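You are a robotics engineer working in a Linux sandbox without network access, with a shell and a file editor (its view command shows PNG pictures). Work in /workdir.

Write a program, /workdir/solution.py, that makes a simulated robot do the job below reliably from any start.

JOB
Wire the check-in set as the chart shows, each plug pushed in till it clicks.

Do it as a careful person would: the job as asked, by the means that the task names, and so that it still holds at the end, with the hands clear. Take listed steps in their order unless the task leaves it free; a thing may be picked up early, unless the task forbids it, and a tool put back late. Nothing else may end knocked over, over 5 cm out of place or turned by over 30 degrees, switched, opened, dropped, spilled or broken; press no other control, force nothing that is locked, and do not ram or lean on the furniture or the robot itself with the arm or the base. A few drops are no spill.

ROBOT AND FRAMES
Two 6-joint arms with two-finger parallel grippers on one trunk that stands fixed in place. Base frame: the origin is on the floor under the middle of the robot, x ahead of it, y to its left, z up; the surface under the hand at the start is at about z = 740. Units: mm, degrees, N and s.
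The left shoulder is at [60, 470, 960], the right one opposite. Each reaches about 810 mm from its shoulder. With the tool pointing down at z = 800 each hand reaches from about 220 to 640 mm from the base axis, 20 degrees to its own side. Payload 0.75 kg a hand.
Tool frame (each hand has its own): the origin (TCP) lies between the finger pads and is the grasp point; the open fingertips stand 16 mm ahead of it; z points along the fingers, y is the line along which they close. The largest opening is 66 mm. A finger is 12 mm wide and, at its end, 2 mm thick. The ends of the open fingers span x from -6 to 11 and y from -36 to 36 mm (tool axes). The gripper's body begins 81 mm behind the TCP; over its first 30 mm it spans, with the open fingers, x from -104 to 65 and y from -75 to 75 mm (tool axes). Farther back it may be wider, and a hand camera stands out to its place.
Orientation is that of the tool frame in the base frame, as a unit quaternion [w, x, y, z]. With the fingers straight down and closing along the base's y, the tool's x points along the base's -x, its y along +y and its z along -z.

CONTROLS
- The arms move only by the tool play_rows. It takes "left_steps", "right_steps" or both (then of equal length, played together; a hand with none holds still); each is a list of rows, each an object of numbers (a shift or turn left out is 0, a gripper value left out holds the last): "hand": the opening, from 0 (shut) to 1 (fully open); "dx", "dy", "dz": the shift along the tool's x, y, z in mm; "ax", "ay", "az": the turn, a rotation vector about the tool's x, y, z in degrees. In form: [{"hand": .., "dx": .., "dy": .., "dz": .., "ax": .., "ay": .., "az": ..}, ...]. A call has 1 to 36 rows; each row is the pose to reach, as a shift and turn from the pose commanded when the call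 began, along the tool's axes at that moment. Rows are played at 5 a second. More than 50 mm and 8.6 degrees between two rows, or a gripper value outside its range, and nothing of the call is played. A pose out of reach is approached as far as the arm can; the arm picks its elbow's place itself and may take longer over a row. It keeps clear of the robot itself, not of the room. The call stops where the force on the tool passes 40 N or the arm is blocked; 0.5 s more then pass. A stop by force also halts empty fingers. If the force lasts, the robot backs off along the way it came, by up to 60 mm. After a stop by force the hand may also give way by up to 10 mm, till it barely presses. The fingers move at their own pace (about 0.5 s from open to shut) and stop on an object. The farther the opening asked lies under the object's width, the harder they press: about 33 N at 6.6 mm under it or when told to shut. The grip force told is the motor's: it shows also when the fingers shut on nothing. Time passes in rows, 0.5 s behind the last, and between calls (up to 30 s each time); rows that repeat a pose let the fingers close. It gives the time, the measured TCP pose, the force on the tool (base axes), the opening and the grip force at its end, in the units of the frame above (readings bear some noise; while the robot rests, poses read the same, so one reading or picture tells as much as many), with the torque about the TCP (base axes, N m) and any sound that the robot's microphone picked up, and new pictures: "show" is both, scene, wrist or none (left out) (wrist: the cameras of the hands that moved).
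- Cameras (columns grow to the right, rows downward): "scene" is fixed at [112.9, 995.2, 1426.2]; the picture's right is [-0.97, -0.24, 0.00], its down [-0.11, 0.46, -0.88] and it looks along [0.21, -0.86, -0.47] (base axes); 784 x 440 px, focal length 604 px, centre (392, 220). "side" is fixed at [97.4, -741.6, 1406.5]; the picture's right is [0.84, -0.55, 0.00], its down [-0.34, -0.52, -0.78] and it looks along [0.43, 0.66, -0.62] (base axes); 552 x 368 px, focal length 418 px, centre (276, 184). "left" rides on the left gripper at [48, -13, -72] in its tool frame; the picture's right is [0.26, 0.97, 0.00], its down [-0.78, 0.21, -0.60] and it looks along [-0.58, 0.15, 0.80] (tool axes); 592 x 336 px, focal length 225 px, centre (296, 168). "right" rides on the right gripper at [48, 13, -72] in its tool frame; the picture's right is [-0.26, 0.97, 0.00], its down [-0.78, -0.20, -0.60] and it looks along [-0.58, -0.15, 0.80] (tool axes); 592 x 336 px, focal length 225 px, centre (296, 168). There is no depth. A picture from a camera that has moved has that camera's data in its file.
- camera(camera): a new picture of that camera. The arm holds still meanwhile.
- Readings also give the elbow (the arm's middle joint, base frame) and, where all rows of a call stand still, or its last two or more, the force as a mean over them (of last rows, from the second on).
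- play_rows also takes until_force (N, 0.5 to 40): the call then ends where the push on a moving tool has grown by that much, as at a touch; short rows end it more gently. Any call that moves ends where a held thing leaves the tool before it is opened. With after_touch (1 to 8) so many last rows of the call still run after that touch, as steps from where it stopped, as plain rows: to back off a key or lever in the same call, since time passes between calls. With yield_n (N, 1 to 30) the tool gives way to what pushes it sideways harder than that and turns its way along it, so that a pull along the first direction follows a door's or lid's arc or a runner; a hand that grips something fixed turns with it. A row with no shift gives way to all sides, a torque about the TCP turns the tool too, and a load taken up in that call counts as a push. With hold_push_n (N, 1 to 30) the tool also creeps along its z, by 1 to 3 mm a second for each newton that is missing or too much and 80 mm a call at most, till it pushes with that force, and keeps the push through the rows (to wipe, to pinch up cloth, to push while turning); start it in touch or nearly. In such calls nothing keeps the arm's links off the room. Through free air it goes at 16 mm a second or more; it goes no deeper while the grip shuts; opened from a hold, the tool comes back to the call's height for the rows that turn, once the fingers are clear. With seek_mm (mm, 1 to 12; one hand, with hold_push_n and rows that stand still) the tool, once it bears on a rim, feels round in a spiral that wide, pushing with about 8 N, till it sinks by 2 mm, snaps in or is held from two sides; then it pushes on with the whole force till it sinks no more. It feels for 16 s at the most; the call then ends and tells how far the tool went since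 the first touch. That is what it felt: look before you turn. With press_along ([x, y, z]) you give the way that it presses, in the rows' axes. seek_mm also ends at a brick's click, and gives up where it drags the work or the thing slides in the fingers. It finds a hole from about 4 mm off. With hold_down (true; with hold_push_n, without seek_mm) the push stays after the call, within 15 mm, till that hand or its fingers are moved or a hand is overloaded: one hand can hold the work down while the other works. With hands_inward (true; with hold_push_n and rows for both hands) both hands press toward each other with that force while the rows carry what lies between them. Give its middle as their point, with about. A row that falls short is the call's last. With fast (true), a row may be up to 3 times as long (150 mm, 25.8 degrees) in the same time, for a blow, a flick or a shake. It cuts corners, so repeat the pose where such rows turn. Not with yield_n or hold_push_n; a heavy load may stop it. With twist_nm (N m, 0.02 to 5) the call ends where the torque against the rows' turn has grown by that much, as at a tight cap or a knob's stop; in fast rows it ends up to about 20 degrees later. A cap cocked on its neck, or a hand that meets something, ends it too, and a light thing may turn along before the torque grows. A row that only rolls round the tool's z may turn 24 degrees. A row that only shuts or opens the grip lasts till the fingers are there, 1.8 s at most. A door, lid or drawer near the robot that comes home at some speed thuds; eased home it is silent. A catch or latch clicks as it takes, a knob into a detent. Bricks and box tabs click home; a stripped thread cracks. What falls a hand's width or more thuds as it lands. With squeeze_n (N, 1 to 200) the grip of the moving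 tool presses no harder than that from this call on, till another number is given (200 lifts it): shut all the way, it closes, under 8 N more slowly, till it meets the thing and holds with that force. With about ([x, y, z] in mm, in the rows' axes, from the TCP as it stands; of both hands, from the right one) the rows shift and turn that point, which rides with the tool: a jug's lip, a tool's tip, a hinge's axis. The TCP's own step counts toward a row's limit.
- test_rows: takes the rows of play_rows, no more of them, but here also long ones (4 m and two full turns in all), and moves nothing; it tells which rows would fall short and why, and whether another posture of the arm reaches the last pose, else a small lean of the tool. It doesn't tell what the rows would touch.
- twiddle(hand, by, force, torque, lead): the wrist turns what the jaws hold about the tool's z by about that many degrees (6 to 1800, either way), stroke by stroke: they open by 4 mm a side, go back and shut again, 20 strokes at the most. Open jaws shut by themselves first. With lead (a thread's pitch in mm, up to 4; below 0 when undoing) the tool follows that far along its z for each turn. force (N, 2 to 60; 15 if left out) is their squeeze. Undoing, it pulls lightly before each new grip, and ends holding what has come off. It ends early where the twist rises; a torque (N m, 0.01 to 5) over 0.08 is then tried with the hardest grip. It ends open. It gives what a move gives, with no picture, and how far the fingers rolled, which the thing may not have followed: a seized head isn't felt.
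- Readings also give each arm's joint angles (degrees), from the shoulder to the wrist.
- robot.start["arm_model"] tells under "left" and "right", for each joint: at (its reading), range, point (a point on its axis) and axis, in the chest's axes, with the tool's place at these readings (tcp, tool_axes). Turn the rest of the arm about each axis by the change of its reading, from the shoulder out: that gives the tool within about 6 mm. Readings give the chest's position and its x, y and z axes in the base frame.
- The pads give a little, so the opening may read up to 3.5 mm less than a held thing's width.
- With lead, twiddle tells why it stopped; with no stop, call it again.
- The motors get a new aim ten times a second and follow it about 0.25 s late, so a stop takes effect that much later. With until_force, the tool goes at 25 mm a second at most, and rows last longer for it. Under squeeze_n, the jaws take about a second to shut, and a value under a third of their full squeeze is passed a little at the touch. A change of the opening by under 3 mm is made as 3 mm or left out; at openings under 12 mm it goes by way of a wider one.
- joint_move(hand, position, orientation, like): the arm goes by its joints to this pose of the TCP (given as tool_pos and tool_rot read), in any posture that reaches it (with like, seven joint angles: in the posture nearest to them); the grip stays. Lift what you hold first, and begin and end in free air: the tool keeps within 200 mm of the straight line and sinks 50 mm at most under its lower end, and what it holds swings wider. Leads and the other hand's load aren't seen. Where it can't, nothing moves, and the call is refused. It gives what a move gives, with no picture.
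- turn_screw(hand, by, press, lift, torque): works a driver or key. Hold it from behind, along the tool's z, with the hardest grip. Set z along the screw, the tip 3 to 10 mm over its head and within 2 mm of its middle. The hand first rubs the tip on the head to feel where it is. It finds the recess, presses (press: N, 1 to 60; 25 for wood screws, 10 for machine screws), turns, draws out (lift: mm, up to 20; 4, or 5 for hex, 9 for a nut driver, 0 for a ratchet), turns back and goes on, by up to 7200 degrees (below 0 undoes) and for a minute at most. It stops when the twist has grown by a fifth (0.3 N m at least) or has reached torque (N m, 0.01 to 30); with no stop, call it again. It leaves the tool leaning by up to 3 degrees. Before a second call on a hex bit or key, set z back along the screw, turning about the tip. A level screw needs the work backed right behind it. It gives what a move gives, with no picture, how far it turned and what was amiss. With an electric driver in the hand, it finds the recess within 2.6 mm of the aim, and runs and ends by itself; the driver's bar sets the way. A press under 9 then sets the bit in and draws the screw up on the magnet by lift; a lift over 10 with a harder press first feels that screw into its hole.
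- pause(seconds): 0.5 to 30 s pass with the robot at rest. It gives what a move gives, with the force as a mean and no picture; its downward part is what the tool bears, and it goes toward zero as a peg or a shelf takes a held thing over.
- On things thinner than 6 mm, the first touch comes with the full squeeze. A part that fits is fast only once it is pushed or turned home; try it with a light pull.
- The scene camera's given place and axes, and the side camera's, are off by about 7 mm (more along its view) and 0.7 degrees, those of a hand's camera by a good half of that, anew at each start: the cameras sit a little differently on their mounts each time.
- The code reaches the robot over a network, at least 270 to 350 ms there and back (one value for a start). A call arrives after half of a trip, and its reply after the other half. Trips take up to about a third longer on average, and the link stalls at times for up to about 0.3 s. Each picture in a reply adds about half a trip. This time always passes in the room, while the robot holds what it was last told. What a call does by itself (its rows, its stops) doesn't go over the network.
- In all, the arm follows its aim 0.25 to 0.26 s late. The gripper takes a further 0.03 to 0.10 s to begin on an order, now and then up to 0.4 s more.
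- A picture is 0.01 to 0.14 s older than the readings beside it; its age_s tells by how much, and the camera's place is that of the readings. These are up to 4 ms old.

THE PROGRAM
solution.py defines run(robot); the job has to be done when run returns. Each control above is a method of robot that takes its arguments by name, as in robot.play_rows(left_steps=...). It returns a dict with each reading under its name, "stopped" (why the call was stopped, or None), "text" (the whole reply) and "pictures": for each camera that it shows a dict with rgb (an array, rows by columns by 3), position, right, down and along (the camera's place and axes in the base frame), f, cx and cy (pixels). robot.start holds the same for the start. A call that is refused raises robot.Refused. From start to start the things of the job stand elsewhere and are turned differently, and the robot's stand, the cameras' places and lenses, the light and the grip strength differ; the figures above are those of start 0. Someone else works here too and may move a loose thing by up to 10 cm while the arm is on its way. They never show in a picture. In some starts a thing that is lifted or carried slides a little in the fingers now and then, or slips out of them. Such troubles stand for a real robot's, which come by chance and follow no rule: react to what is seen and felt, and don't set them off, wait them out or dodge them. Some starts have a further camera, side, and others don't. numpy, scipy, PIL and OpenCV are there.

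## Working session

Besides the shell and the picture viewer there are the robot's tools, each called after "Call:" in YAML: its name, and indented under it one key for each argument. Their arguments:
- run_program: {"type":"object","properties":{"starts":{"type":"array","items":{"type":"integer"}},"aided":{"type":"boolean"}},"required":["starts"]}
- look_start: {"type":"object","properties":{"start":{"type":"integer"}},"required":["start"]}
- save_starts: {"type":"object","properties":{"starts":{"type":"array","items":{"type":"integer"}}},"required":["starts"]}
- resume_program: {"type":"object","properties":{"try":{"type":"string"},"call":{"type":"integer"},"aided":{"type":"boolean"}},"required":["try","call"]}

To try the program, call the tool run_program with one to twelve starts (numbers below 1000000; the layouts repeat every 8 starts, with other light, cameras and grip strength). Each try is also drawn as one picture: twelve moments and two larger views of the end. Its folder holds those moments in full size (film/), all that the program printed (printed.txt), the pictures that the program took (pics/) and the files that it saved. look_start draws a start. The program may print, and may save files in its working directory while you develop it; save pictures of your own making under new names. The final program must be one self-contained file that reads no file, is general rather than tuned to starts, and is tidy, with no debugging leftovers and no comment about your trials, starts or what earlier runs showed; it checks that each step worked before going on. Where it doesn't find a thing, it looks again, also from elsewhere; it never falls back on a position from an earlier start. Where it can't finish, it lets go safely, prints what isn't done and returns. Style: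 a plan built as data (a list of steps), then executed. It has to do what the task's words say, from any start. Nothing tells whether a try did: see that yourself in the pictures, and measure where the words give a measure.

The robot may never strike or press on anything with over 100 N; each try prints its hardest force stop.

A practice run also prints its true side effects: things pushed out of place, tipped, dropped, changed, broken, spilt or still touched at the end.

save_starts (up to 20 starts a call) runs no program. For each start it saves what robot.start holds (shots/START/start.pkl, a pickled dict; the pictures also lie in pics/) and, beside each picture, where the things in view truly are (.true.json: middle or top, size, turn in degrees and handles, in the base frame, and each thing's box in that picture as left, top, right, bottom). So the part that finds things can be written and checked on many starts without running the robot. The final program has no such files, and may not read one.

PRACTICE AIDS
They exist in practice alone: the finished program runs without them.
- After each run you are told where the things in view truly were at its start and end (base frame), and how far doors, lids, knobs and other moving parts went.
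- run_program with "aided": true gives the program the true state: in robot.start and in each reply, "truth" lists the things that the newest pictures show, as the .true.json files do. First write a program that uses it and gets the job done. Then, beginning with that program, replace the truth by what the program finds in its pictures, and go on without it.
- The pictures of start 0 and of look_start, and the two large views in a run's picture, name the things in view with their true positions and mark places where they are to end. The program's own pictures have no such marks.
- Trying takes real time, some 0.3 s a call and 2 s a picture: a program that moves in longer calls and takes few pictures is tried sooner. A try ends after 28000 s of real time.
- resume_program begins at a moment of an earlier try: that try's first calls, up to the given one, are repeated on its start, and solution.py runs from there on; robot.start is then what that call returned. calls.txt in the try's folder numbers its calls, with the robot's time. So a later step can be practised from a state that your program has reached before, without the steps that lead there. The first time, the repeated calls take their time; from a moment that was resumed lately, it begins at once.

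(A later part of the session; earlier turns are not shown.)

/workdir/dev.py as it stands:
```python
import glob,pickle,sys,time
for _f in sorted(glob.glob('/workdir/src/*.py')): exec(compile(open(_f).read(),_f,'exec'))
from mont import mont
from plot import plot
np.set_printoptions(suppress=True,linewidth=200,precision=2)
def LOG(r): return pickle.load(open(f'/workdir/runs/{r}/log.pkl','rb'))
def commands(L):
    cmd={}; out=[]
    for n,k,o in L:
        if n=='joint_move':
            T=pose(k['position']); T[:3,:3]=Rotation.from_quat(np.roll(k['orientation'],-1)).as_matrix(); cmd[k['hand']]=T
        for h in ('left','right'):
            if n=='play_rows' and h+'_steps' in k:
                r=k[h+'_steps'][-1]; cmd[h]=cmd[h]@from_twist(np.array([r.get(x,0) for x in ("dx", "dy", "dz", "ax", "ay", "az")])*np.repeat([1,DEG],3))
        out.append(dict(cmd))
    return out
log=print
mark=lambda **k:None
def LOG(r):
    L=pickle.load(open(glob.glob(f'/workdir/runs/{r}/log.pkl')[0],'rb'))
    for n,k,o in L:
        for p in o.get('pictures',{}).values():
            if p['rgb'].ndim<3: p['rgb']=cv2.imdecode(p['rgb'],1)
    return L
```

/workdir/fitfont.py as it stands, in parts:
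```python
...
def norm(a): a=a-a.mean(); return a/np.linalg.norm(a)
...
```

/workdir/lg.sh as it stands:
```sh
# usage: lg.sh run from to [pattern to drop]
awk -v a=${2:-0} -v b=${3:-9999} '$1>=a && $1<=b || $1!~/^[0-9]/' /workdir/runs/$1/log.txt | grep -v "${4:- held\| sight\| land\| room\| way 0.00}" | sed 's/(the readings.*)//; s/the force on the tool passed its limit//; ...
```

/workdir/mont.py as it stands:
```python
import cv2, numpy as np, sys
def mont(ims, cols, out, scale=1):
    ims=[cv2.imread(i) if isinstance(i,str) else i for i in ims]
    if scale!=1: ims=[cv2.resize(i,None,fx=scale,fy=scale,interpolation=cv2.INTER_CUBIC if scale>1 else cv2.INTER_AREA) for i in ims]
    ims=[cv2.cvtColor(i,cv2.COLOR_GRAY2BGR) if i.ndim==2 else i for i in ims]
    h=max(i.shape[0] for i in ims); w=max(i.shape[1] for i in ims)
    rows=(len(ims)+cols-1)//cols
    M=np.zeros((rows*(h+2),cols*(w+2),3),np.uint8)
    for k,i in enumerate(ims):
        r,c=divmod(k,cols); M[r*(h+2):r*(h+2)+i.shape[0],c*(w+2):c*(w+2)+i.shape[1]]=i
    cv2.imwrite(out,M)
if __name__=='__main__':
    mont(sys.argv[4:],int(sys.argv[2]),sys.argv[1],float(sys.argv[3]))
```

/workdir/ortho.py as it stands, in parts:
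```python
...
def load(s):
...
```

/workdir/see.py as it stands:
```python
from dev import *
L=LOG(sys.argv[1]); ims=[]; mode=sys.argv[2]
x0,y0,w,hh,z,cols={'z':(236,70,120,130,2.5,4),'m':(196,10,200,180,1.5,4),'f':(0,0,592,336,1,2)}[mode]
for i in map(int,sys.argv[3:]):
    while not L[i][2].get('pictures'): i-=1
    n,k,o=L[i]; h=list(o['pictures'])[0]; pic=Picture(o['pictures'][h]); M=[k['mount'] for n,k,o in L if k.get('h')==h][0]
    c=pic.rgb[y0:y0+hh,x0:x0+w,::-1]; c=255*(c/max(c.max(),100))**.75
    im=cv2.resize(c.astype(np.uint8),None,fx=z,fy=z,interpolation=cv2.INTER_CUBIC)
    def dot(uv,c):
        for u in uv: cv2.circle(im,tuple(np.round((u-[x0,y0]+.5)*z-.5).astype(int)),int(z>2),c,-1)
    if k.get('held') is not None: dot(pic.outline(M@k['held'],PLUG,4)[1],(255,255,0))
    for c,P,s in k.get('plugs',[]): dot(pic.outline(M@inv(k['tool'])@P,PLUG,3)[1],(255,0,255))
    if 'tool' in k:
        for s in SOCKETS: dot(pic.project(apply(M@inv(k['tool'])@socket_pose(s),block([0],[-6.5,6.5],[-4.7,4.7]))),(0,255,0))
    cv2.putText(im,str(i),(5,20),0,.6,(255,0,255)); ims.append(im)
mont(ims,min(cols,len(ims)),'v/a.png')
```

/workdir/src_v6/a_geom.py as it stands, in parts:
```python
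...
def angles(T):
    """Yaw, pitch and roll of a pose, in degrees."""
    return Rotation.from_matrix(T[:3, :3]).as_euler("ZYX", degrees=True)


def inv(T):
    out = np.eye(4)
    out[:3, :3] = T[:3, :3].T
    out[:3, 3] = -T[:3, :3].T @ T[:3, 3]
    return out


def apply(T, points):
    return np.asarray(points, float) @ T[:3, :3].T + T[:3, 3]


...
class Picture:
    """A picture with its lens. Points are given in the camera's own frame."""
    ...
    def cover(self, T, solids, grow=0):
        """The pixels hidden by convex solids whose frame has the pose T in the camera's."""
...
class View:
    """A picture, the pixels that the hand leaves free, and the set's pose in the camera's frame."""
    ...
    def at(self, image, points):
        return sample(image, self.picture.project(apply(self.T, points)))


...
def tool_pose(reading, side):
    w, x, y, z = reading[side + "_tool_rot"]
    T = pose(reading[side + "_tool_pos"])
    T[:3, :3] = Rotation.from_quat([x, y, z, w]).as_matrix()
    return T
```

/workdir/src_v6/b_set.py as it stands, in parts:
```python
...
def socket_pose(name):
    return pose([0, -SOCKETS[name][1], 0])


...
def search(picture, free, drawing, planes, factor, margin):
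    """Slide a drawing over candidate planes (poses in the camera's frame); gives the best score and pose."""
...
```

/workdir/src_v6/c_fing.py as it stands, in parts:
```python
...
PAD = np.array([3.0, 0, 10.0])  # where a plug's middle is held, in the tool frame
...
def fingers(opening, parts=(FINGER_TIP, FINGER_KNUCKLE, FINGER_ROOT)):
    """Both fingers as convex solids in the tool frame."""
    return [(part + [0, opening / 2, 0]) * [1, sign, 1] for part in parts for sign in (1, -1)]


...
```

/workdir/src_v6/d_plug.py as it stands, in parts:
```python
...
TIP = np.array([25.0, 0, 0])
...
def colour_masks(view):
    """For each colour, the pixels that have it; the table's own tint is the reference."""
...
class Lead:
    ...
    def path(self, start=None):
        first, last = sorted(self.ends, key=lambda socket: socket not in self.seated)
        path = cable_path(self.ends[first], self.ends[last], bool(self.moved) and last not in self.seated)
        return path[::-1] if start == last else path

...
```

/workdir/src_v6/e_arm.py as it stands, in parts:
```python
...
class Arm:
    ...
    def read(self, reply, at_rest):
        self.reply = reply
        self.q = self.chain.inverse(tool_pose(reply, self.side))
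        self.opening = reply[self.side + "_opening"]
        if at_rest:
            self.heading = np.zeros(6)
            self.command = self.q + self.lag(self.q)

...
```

View /workdir/v/a.png

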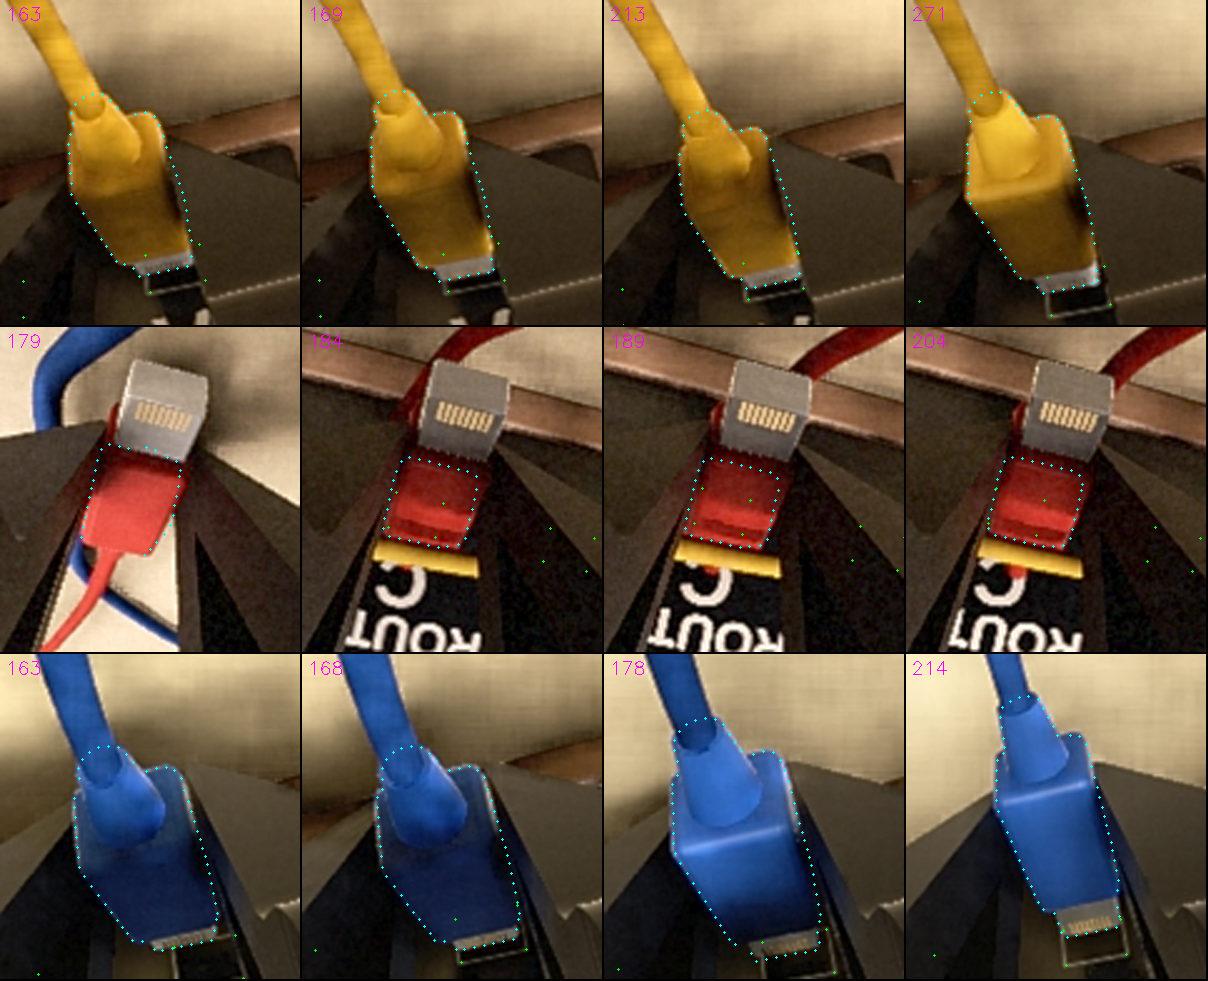

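```bash
cd /workdir && cat > q9.py <<'E'
from dev import *
import os,re
out=[]
for r in sorted(glob.glob('runs/0[123]*')):
    r=os.path.basename(r)
    if int(r[:3]) not in (16,22,23,24,25,26,35,36,37) or not os.path.exists(f'runs/{r}/log.pkl'): continue
    L=pickle.load(open(f'runs/{r}/log.pkl','rb')); lines=open(f'runs/{r}/log.txt').read().split('\n')
    for a,l in enumerate(lines):
        m=re.search(r'^\d+ (.*) (blue|red|green|yellow)\[.*(direct|shift)',l)
        if m: sock=m[1]; n=0
        if ' lined ' in l:
            i=int(l.split()[0]); k=L[i-1][1]
            if k.get('held') is None: continue
            h=k['h']; tip=lambda j: apply(inv(socket_pose(sock))@k['tool']@inv(tool_pose(L[i-1][2],h))@tool_pose(L[j][2],h)@k['held'],TIP)
            b=a+1; snap=None
            while ' push ' in lines[b] or 'STOP' in lines[b]:
                if 'snap' in lines[b]: snap=int(lines[b].split()[0])
                b+=1
            out.append(dict(r=r,i=i,h=h,sock=sock,n=n,t0=tip(i-1),t1=tip(i),t2=tip(i+1),ok=snap is not None,end=tip(snap+1) if snap else None,q=L[i][2][h+'_joint angles'],op=L[i][2][h+'_opening'],F=L[i][2][h+'_wrist_force'],F2=L[i+1][2][h+'_wrist_force'],held=k['held'])); n+=1
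pickle.dump(out,open('ins.pkl','wb'))
E
python3 q9.py; cat > q10.py <<'E'
from dev import *
I=[x for x in pickle.load(open('ins.pkl','rb')) if x['op']>13.4]
first=[x for x in I if x['n']==0]
print(len(first),np.mean([x['ok'] for x in first]))
for n in range(6): a=[x['ok'] for x in I if x['n']==n]; print('n',n,len(a),sum(a))
for lo,hi in ((0,25),(25,35),(35,42),(42,48),(48,70)):
  for h in ('left','right'):
    a=[x for x in first if lo<=x['q'][0]<hi and x['h']==h]
    if a: print(lo,hi,h,len(a),'ok %.2f'%np.mean([x['ok'] for x in a]),'t1',np.mean([x['t1'] for x in a],0),np.std([x['t1'] for x in a],0),'t2',np.mean([x['t2'] for x in a],0),np.std([x['t2'] for x in a],0),'end',np.mean([x['end'] for x in a if x['ok']],0),np.std([x['end'] for x in a if x['ok']],0))
for x in I:
    if x['r']=='035_start1048' and x['sock']=='A': print(x['i'],x['n'],x['t0'],x['t1'],x['t2'],x['F'],x['F2'],x['ok'],x['end'])
E
python3 q10.py | tr -s ' '
```

```text
450 0.8711111111111111
n 0 450 392
n 1 54 30
n 2 23 8
n 3 14 4
n 4 10 3
n 5 7 0
0 25 left 30 ok 0.93 t1 [-4.23 -0.65 0.42] [0.66 0.56 0.51] t2 [ 3.44 -1.14 -1.03] [0.68 1.03 0.52] end [11.95 -0.69 -0.97] [0.7 1.18 0.51]
0 25 right 19 ok 0.89 t1 [-3.67 0.27 0.73] [0.51 0.54 0.53] t2 [ 4.39 -0.14 -0.13] [1.28 1.09 0.86] end [12.17 -0.62 0.12] [0.9 1.42 0.83]
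25 35 left 32 ok 0.94 t1 [-4.06 -0.49 0.45] [0.58 0.69 0.58] t2 [ 3.43 -0.62 -0.52] [0.87 0.71 0.75] end [11.46 -0.09 -0.36] [1.01 0.95 0.76]
25 35 right 40 ok 0.93 t1 [-4.06 0.07 0.24] [0.56 0.73 0.62] t2 [ 4.71 -0.83 -0.3 ] [1.26 0.9 0.58] end [11.9 -1.36 -0.2 ] [0.75 0.85 0.44]
35 42 left 40 ok 0.97 t1 [-4.12 -0.32 0.46] [0.64 0.56 0.58] t2 [ 3.24 -0.48 -0.16] [1.16 0.93 0.61] end [11.08 0.04 0.01] [0.65 1.04 0.49]
35 42 right 30 ok 1.00 t1 [-3.81 -0.08 0.45] [0.7 0.56 0.7 ] t2 [ 3.3 0.05 -0.06] [0.79 0.59 0.59] end [12.11 -0.52 -0.1 ] [0.54 0.85 0.62]
42 48 left 55 ok 0.84 t1 [-4.22 -0.52 0.42] [0.69 0.81 0.65] t2 [ 2.35 -1. -0.32] [1.41 1.27 0.6 ] end [11.28 -0.05 -0.2 ] [0.99 0.98 0.63]
42 48 right 51 ok 0.96 t1 [-4.11 0.04 0.26] [0.48 0.65 0.5 ] t2 [ 2.96 -0.05 -0.28] [1.23 0.87 0.48] end [11.66 -1.01 -0.32] [0.62 0.84 0.65]
48 70 left 75 ok 0.79 t1 [-3.99 -0.27 0.45] [0.93 1.11 0.8 ] t2 [ 1.68 -0.99 0.21] [2.85 1.92 2.45] end [11.46 0.12 0.17] [1.08 1. 0.62]
48 70 right 78 ok 0.73 t1 [-4.14 0.25 0.42] [0.56 0.8 0.71] t2 [ 1.22 0.65 -0.8 ] [7.02 1.4 3.77] end [11.54 -0.77 -0.23] [0.82 0.73 0.69]
164 0 [-10.08 -0.7 0.96] [-4.4 -1.16 0.14] [1.12 0.58 0.41] [-10.6, -12.6, 2.4] [-6.6, -2.7, 7.2] False None
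170 1 [-9.46 -0.46 2.14] [-3.89 0.37 1.42] [-0.2 4.17 -1.15] [-10.4, -11.9, 1.2] [-14.4, -13.5, 2.1] False None
175 2 [-8.84 -0.54 0.61] [-3.83 -0.01 0.54] [0.78 0.57 0.18] [-10.5, -12.0, 2.1] [-17.5, -17.4, 5.1] False None
180 3 [-8.34 1.7 0.42] [-4.66 0.99 0.47] [-0.69 5.58 -1.14] [-9.9, -12.7, 1.2] [-7.9, -4.8, 2.7] False None
185 4 [-7.71 -1.89 1.51] [-3.96 -0.96 0.94] [0.6 0.23 0.31] [-11.3, -12.4, 1.2] [-18.2, -15.9, 5.7] False None
190 5 [-8.73 0.79 0.01] [-4.3 0.13 -0.83] [-0.01 1.29 -1.21] [-8.3, -10.0, 1.6] [-14.2, -11.9, 6.8] False None
214 0 [-8.55 1.07 2.02] [-4.31 -1.74 -0.4 ] [ 0.97 -0.23 -1. ] [-10.1, -12.2, 1.5] [-15.8, -14.8, 4.3] False None
220 1 [-9.41 -0.6 2.82] [-4.12 -0.44 0.19] [ 1.36 0.05 -0.08] [-11.3, -12.2, 1.8] [-18.7, -16.6, 5.7] False None
226 2 [-9.04 -0.65 3.01] [-3.05 -0.5 0.92] [ 1.56 -0.21 0.47] [-12.6, -13.2, 1.7] [-16.7, -17.5, 3.4] False None
232 3 [-8.84 1.01 1.62] [-5.02 1.32 1.13] [-0.1 4.99 -1.55] [-12.0, -12.4, 1.6] [-16.3, -15.0, 1.5] False None
237 4 [-8.31 -1.06 1.03] [-4.05 -0.83 0.48] [1.86 0.08 0.14] [-12.8, -12.6, 1.1] [-15.3, -15.4, 2.2] False None
250 5 [-8.97 -1.21 -7. ] [-5.3 -0.15 -2.82] [ 0.07 2.4 -4.29] [12.9, 16.9, -3.4] [-16.6, -15.4, 1.4] False None
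272 0 [-10.12 -0.28 0.04] [-3.31 2.23 1.23] [ 0.12 2.9 -0.12] [-11.1, -13.8, 2.1] [-11.3, -9.5, 3.8] False None
277 1 [-10.32 -0.21 -0.13] [-4.3 -0.61 -0.19] [0.79 0.41 0.16] [-11.3, -13.4, 2.4] [-16.8, -16.4, 5.4] False None
282 2 [-8.87 -0.34 2.15] [-4.91 -0.55 1.46] [ 0.56 0.36 -0.01] [-10.7, -12.5, 1.9] [-17.2, -16.1, 4.6] False None
287 3 [-7.99 2.05 0.33] [-3.86 2.27 1.31] [-0.24 4.51 -0.38] [-9.7, -12.5, 1.6] [-13.5, -11.6, 3.2] False None
292 4 [-8.85 -1.56 1.18] [-3.81 -1.97 0.43] [ 1.71 -0.13 0.14] [-10.0, -12.7, 2.6] [-15.1, -14.4, 2.6] True [10.49 -0.68 0.03]
```

```bash
cd /workdir && cat > q10.py <<'E'
from dev import *
I=[x for x in pickle.load(open('ins.pkl','rb')) if x['op']>13.4 and x['held'][2,3]<20 and abs(x['t1'][0]+4)<3]
for h in ('left','right'):
  for lo,hi in ((0,42),(42,70)):
    a=[x for x in I if lo<=x['q'][0]<hi and x['h']==h]
    for ax in (1,2):
        e=[-9,-1.8,-1.2,-.6,0,.6,1.2,1.8,9]
        print(h,lo,'yz'[ax-1],' '.join('%s:%d/%d'%(l,sum(x['ok'] for x in a if l<=x['t1'][ax]<u),sum(1 for x in a if l<=x['t1'][ax]<u)) for l,u in zip(e,e[1:])))
    f=[x for x in a if x['n']==0]
    print('   median t0',np.median([x['t0'] for x in f],0),'t1',np.median([x['t1'] for x in f],0),'t2',np.median([x['t2'] for x in f],0), 'fail t2',np.median([x['t2'] for x in f if not x['ok']],0))
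E
python3 q10.py | tr -s ' '
```

```text
left 0 y -9:0/1 -1.8:15/16 -1.2:25/28 -0.6:40/40 0:19/20 0.6:3/3 1.2:0/0 1.8:0/0
left 0 z -9:0/0 -1.8:0/0 -1.2:4/5 -0.6:12/13 0:52/54 0.6:24/25 1.2:9/10 1.8:1/1
 median t0 [-10.17 -0.62 0.5 ] t1 [-4.19 -0.44 0.39] t2 [ 3.48 -0.61 -0.4 ] fail t2 [ 1.77 -2.44 -1.98]
left 42 y -9:4/8 -1.8:10/18 -1.2:22/30 -0.6:40/50 0:33/37 0.6:12/18 1.2:4/4 1.8:0/0
left 42 z -9:0/0 -1.8:1/2 -1.2:2/3 -0.6:26/31 0:49/60 0.6:33/46 1.2:10/16 1.8:4/7
 median t0 [-10.36 -0.28 0.45] t1 [-4.18 -0.27 0.43] t2 [ 2.3 -0.72 -0.1 ] fail t2 [ 0.49 -2.7 -0.57]
right 0 y -9:0/1 -1.8:2/2 -1.2:11/11 -0.6:30/30 0:32/33 0.6:10/14 1.2:2/2 1.8:0/0
right 0 z -9:0/0 -1.8:1/1 -1.2:3/4 -0.6:14/16 0:35/37 0.6:23/24 1.2:8/8 1.8:3/3
 median t0 [-10.25 0.29 0.43] t1 [-4.01 0.08 0.42] t2 [ 4.22 -0.27 -0.19] fail t2 [ 1.5 1.36 -1.66]
right 42 y -9:3/4 -1.8:3/7 -1.2:17/26 -0.6:41/50 0:31/45 0.6:20/37 1.2:5/9 1.8:2/5
right 42 z -9:0/2 -1.8:0/2 -1.2:6/9 -0.6:25/35 0:58/72 0.6:23/38 1.2:9/22 1.8:1/3
 median t0 [-10.36 0.34 0.42] t1 [-4.18 0.05 0.33] t2 [ 2.37 0.1 -0.25] fail t2 [ 0.63 2.74 -0.58]
```

```bash
cd /workdir && sh lg.sh 035_start1052 168 180 xxx | cut -c1-80; sed -n '/^def find_plugs/,/^def settle_range/p' src/d_plug.py; python3 see.py 035_start1052 f 170 171
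```

```text
170 C red[-127.8 240.1 -34.6][-132 -1 3] direct 0.00 0 0 left 27
171 sight hidden
172 sight red[-127.6 240. -34.6][-132 -1 2] 1.63
172 way 1.31 [ 5. 20. 0.] 447
172 way 1.14 [60. 15. 0.] 447
172 NOTE out [ 5. 20. 0.] [60. 15. 0.]
172 room ((1.5528571428571427), -8, 7, 4.5)
176 sight red[-127.3 240.9 -35.7][-141 -3 1] 1.98
177 sight red[-127.6 241. -35.5][-141 -3 0] 1.74
178 land [-3.1 -1.2 19. ] [-2.1 0. 17.6]
179 opening 14.00
179 held [-9.8 0.1 22.9] [ 0.6 43.5 0.4] 0.82 24 14.00
cpu 72
def find_plugs(view, masks, colour, hints):
    """The loose plugs of one colour, on the table or caught above it, the clearest first; hints are likely places."""
    mask, eye = signed_mask(view, masks, colour), inv(view.T)[:3, 3]

    def on_ray(point, z):
        return eye + (point - eye) * (z - eye[2]) / (point[2] - eye[2])

    width = 2 * cv2.distanceTransform((view.at(mask, TOP) > 0).astype(np.uint8), cv2.DIST_L2, 5)
    width = cv2.blur(width, (3, 3))
    spots = []
    while width.max() > 4 and len(spots) < 10:
        spots.append((TOP[np.unravel_index(width.argmax(), width.shape)], (0, 12, 24, 36) if width.max() > 7 else (0,)))
        width[np.linalg.norm(TOP - spots[-1][0], axis=2) < 15] = 0
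    spots += [(hint, (0,)) for hint in hints if all(np.linalg.norm(hint - spot) > 5 for spot, _ in spots)]
    found = []
    for spot, heights in spots:
        for height in heights:
            score, place = plug_near(view, mask, colour, on_ray(spot, spot[2] + height))
            if score > (1.6 if height else 0):
                found.append((score - 0.2 * (place[2, 3] > ALOFT), place))
            if score > 1.7:
                break
    plugs = []
    for _, place in sorted(found, key=lambda item: -item[0]):
        if all(np.linalg.norm(on_ray(place[:3, 3], plug.pose[2, 3]) - plug.pose[:3, 3]) > 14 for plug in plugs):
            plugs.append(Plug(colour, place))
            plugs[-1].score = _  # DEV
    return plugs


def settle_range(plug, view, earlier):
```

View /workdir/v/a.png

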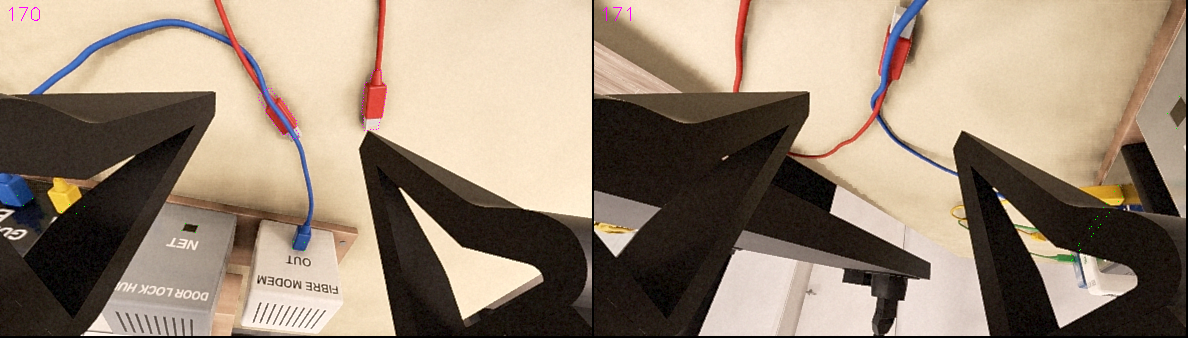

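```bash
cd /workdir && sed -n '/^def settle_range/,/^# ---/p' src/d_plug.py; cat > q11.py <<'E'
from dev import *
import os
FAN=np.array([[[x,(x-12)*s,0] for s in np.linspace(-.3,.3,15)] for x in range(18,55,4)])
out=[]
for r in sorted(glob.glob('runs/02[356]*')+glob.glob('runs/035*')):
    r=os.path.basename(r); L=pickle.load(open(f'runs/{r}/log.pkl','rb'))
    for i,(n,k,o) in enumerate(L):
        if not k.get('plugs') or 'truth' not in o: continue
        h=k['h']; p=o['pictures'][h]; p['rgb']=cv2.imdecode(p['rgb'],1); pic=Picture(p)
        v=View(pic,~pic.cover(k['mount'],fingers(o[h+'_opening']),3),k['mount']@inv(k['tool'])); masks=colour_masks(v); p['rgb']=None
        for c,P,s in k['plugs']:
            b,a=((v.at(masks[c],apply(P,w*FAN))>.5).any(axis=1).mean() for w in (-1,1))
            out.append((r,i,c,P,s,b,a,k['S'],[t for t in o['truth'] if c+' plug' in str(t.get('name'))]))
pickle.dump(out,open('head.pkl','wb')); print(len(out),out[0][-1])
m=np.array([x[5]-x[6] for x in out]); print(np.histogram(m,np.arange(-1.05,1.1,.1))[0])
E
python3 q11.py
```

```text
def settle_range(plug, view, earlier):
    """A picture tells a plug's bearing well and its range poorly: take that from the table or an earlier sight."""
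    place = plug.pose[:3, 3]
    ray = place - inv(view.T)[:3, 3]
    height, mm = (LYING, 1.5) if place[2] < ALOFT else (place[2], 8)
    expected, doubt = np.r_[place[:2], height], np.diag([50, 50, mm]) ** 2
    for old in earlier:
        if old.doubt is not None and np.linalg.norm(np.cross(old.pose[:3, 3] - place, ray)) < 4 * np.linalg.norm(ray):
            expected, doubt = old.pose[:3, 3], old.doubt + 0.5 * np.eye(3)
    gain = doubt @ np.linalg.inv(doubt + 0.04 ** 2 * np.outer(ray, ray) + 0.005 ** 2 * (ray @ ray) * np.eye(3))
    plug.pose[:3, 3], plug.doubt = expected + gain @ (place - expected), doubt - gain @ doubt


def depth_in(view, socket, colour):
    """How deep a view shows a plug of that colour to sit in a socket; zero if there is none."""
    mask, fits = colour_masks(view)[colour], [(0, 0)]
    for depth, dip in ((SEAT_DEPTH, 0), (4, -5)):
        expected = view.T @ plugged(socket, depth) @ pose(TIP, pitch=dip) @ pose(-TIP)
        T, _, share = fit_plug(view.picture, view.free, colour, expected, spread([5, 1, 0.7], 2), (6, 4, 2, 2))
        place = inv(view.T) @ T
        if share > 0.55 and view.at(mask, apply(place, block([-8, 0, 8], [-3, 3], [0]))).mean() > 0.6:
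            fits.append((share + 0.01 * dip, apply(place, TIP)[0]))
    log(' seat', socket, np.array(fits[1:]).ravel())  # DEV
    return max(fits)[1]


# ---------------------------------------------------------------------------
5203 [{'name': 'yellow plug', 'centre': [410.0, -101.0, 737.0], 'size': [15.0, 14.0, 49.0], 'yaw': -82.0, 'tilt': 90, 'foot_top_z': [730.0, 744.0]}, {'name': 'yellow plug', 'centre': [423.0, -191.0, 737.0], 'size': [15.0, 14.0, 49.0], 'yaw': -82.0, 'tilt': 90, 'foot_top_z': [730.0, 744.0]}]
[   2    3    2   10    6    4   19   15   18  149  353  155  206  269  261  268  314  404  444  626 1675]
```

```bash
cd /workdir && cat > q12.py <<'E'
from dev import *
from collections import defaultdict
H=pickle.load(open('head.pkl','rb')); g=defaultdict(list)
for r,i,c,P,s,b,a,S,T in H:
    B=S@P
    if not T: continue
    t=min(T,key=lambda t:np.linalg.norm(B[:2,3]-t['centre'][:2])); d=np.linalg.norm(B[:2,3]-t['centre'][:2])
    e=abs((angles(B)[0]-t['yaw']-90+180)%360-180)
    kind='far' if d>30 else 'same' if e<35 else 'flip' if e>145 else 'other'
    if b-a<-0.15 or (kind=='flip' and b-a<0.15): g[kind,r[1:3]+'.'+r[9:],c].append('%d:%.0f-%.0f'%(i,b*10,a*10))
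for k in sorted(g): print(*k,' '.join(g[k][:9]))
E
python3 q12.py
```

```text
far 23.1012 blue 323:6-10
far 23.1028 blue 232:5-10 363:6-10
flip 23.1012 green 96:0-9
flip 23.1015 red 88:0-0
flip 23.1020 blue 20:0-0 162:0-9
flip 23.1020 red 145:5-8
flip 23.1028 blue 150:7-10 152:5-8 153:4-5 157:5-9 158:6-10 459:5-4 464:5-5 501:4-3 506:4-3
flip 25.1000 red 120:3-10
flip 25.1001 blue 92:1-1 159:5-4
flip 25.1001 green 68:3-10
flip 25.1001 red 119:3-10
flip 25.1002 blue 68:3-10
flip 25.1002 green 133:3-10 134:4-10 143:2-1
flip 25.1005 green 113:4-5
flip 25.1005 yellow 152:2-10
flip 25.1028 green 55:0-0
flip 26.1008 green 162:0-0
flip 26.1011 green 92:0-0
flip 26.1011 yellow 74:4-10 96:6-10 97:7-10
flip 26.1019 green 90:0-1 108:0-0
flip 26.1021 green 29:0-0
flip 26.1027 blue 153:0-0
flip 26.1027 green 78:0-1 80:3-2 103:0-0
flip 26.1027 yellow 107:6-10 202:4-10 203:3-10
flip 26.1029 blue 23:0-0 113:3-10
flip 26.1044 green 305:0-0 325:0-0 344:5-4 379:6-10 405:4-7
flip 35.1044 green 47:0-10 65:3-7
flip 35.1044 red 162:2-6
flip 35.1049 blue 64:0-10
flip 35.1051 green 69:0-1 90:0-0 115:0-0 122:1-0
flip 35.1052 red 86:6-5 170:0-7
flip 35.1052 yellow 326:8-10
flip 35.1053 green 32:0-0
flip 35.1053 red 234:0-7
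flip 35.1055 blue 157:4-9
flip 35.1055 red 31:0-0 247:0-8 290:1-4
flip 35.1057 green 110:0-0 131:0-0 132:0-0
flip 35.1057 red 190:0-0 199:1-0 201:0-0 367:0-0 393:0-0
flip 35.1060 green 53:0-0
other 23.1012 blue 395:0-9
other 23.1028 blue 202:6-10 272:5-10
other 26.1008 green 47:2-4
other 26.1029 green 151:0-2
same 23.1012 blue 500:5-9 516:0-6
same 23.1012 red 158:0-3 174:0-4
same 23.1015 green 90:0-2 131:0-2
same 23.1020 blue 205:1-8 371:2-5
same 23.1020 red 175:0-4 248:0-2
same 23.1028 green 157:1-3
same 25.1003 blue 77:0-2
same 25.1005 green 32:0-2
same 25.1020 green 71:0-2
same 25.1028 green 69:0-2
same 26.1036 red 37:1-3
same 26.1044 green 66:0-2
same 35.1044 green 65:0-2
same 35.1050 green 71:0-2
same 35.1052 red 47:0-4 219:4-7 236:3-7 237:3-7 250:4-7 257:1-7 258:4-7 265:4-7 266:3-6
same 35.1055 green 104:0-2
same 35.1057 red 193:3-9 347:3-8 349:3-7
same 35.1061 yellow 135:0-2
same 35.1068 red 48:0-4
```

```bash
cd /workdir && python3 - <<'E'
from dev import *
I=pickle.load(open('ins.pkl','rb'))
d=np.array([np.linalg.norm(x['held'][:3,3]-PAD) for x in I]); ok=np.array([x['ok'] for x in I])
for lo,hi in ((0,4),(4,7),(7,10),(10,12),(12,14),(14,16),(16,30)): s=(d>=lo)&(d<hi); print(lo,s.sum(),ok[s].sum())
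E
sh lg.sh 035_start1057 42 64 ' way\| room' | cut -c1-70 | paste - -; python3 see.py 035_start1057 f 43 60 99 141
```

```text
0 422 334
4 120 94
7 13 7
10 5 2
12 0 0
14 0 0
16 6 0
42 C red[-69.5 293.5 -34.6][13 1 0] direct 1.08 0 0 left 37	43 sight red[-69.5 293.2 -34.8][14 -1 2] 2.00
45 sight red[-69.5 292.9 -35. ][14 1 0] 1.91	46 land [ 3.7 0.4 12.6] [ 1.8 -0. 11.8]
47 opening 13.90	47 held [ 4.2 -0.2 10.6] [ 0.3 40.3 0.1] 0.84 1 13.90
50 held [ 4.2 -0. 11.3] [ 0.4 37.5 0.4] 1.00 1 13.90	51 held [ 4.1 -0. 11.3] [ 0.4 37.2 0.3] 1.00 1 13.90
52 lined [-3.4 -0. 0.2]	54 push 6 [ 5.1 -0.1 0.9] [-4.8, -1.1, 1.6] None
55 push 12 [9.4 0.4 1.1] [-12.0, 1.6, 1.6] None	56 STOP stopped in row 9 (left hand): at 40 N (the readings
56 push 18 [11. -0.5 0.6] [8.3, -13.4, -0.4] snap	60 DOOR LOCK HUB red[-53.9 179.6 -34.6][49 1 -7] direct 0.18 0 0 left 
61 sight red[-53.9 179.7 -34.9][49 -6 -1] 1.99	63 sight red[-53.7 179.9 -35.2][49 -5 1] 1.78
64 land [ 2. -0.4 12.9] [ 1.7 0. 11.7]	cpu 98
```

View /workdir/v/a.png

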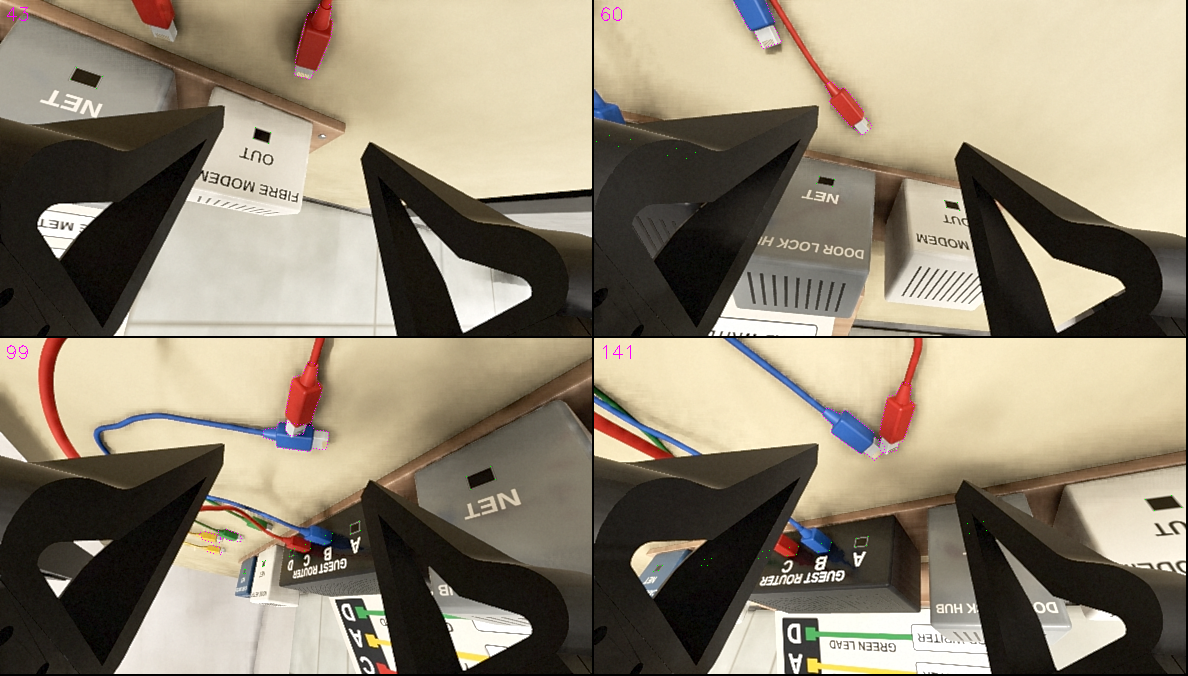

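```bash
cd /workdir && python3 - <<'E'
from dev import *
L=LOG('035_start1057')
for i in list(range(16,27))+list(range(39,44)):
    k=L[i][1]
    if 'plugs' in k: print(i,[(c,P[:2,3].round().tolist(),round(angles(P)[0])) for c,P,s in k['plugs'] if c=='red'],[t['centre'] for t in L[i][2]['truth'] if t['name']=='red plug'])
E
grep -h 'opening' runs/035_start1057/log.txt | tr -s ' ' | sed 's/ opening//' | paste -s; python3 see.py 035_start1057 f 42
```

```text
17 [] [[470.0, 293.0, 742.0], [488.0, 204.0, 742.0]]
18 [] [[470.0, 293.0, 742.0], [488.0, 204.0, 742.0]]
19 [] [[470.0, 293.0, 742.0], [488.0, 204.0, 742.0]]
21 [('red', [-49.0, 207.0], 12)] [[470.0, 293.0, 742.0], [488.0, 204.0, 742.0]]
22 [('red', [-49.0, 206.0], 12), ('red', [-70.0, 293.0], 15)] [[470.0, 293.0, 742.0], [488.0, 204.0, 742.0]]
23 [('red', [-70.0, 293.0], 13)] [[470.0, 293.0, 742.0], [488.0, 204.0, 742.0]]
24 [('red', [-69.0, 293.0], 14)] [[470.0, 293.0, 742.0], [488.0, 204.0, 742.0]]
25 [('red', [-69.0, 293.0], 20), ('red', [-49.0, 206.0], 14)] [[470.0, 293.0, 742.0], [488.0, 204.0, 742.0]]
42 [('red', [-70.0, 293.0], 13)] [[470.0, 293.0, 742.0], [488.0, 204.0, 742.0]]
43 [('red', [-70.0, 293.0], 14)] [[470.0, 293.0, 742.0], [488.0, 204.0, 742.0]]
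29 13.90	47 13.90	65 13.00	91 5.90	103 19.10	118 19.10	134 2.60	148 19.10	163 18.90	195 19.10	203 13.90	223 13.90	236 13.90	254 13.90	266 13.90	285 13.90	303 13.90	336 17.60	351 0.00	427 2.20	438 13.90
```

View /workdir/v/a.png

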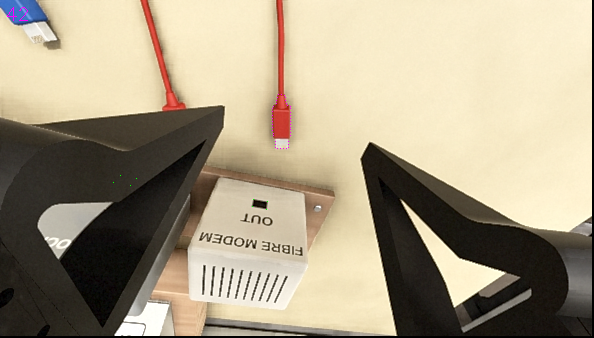

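```bash
cd /workdir && python3 - <<'E'
from dev import *
L=LOG('035_start1057')
for i in range(25,40):
    k=L[i][1]
    if 'plugs' in k: print(i,k['tool'][:3,3].round(),[(c,P[:3,3].round().tolist(),round(angles(P)[0]),round(s,1)) for c,P,s in k['plugs'] if c=='red'])
H=pickle.load(open('head.pkl','rb'))
from collections import defaultdict
rows=[]; Ls={}
for r,i,c,P,s,b,a,S,T in H:
    if r not in Ls: Ls={r:pickle.load(open(f'runs/{r}/log.pkl','rb'))}
    k=Ls[r][i][1]; eye=(k['tool']@inv(k['mount']))[:3,3]; ray=P[:3,3]-eye
    d=min([np.linalg.norm((S@P)[:2,3]-t['centre'][:2]) for t in T],default=999)
    rows.append((np.linalg.norm(ray),-ray[2]/np.linalg.norm(ray),d,s))
R=np.array(rows)
for col,e in ((0,(0,130,200,260,320,380,450,900)),(1,(0,.25,.3,.4,.5,.6,.8,1.01)),(3,(1,1.2,1.3,1.4,1.5,1.7,2.1))):
    print(' | '.join('%s: %d/%d/%d'%(l,((R[:,col]>=l)&(R[:,col]<u)&(R[:,2]>30)&(R[:,2]<999)).sum(),((R[:,col]>=l)&(R[:,col]<u)&(R[:,2]==999)).sum(),((R[:,col]>=l)&(R[:,col]<u)).sum()) for l,u in zip(e,e[1:])))
E
```

```text
25 [-131.  -10.   44.] [('red', [-69.0, 293.0, -34.0], 20, np.float64(2.0)), ('red', [-49.0, 206.0, -34.0], 14, np.float64(1.5))]
27 [-117.   -7.   -8.] [('red', [-69.0, 293.0, -35.0], 17, np.float64(1.7)), ('red', [-84.0, 279.0, -34.0], -120, np.float64(1.1))]
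0: 2/0/709 | 130: 5/0/1673 | 200: 3/0/1104 | 260: 0/0/813 | 320: 1/0/622 | 380: 1/0/265 | 450: 1/0/17
0: 1/0/49 | 0.25: 1/0/55 | 0.3: 5/0/147 | 0.4: 2/0/271 | 0.5: 0/0/480 | 0.6: 3/0/2219 | 0.8: 1/0/1982
1: 2/0/16 | 1.2: 3/0/36 | 1.3: 0/0/46 | 1.4: 4/0/112 | 1.5: 4/0/519 | 1.7: 0/0/4474
```

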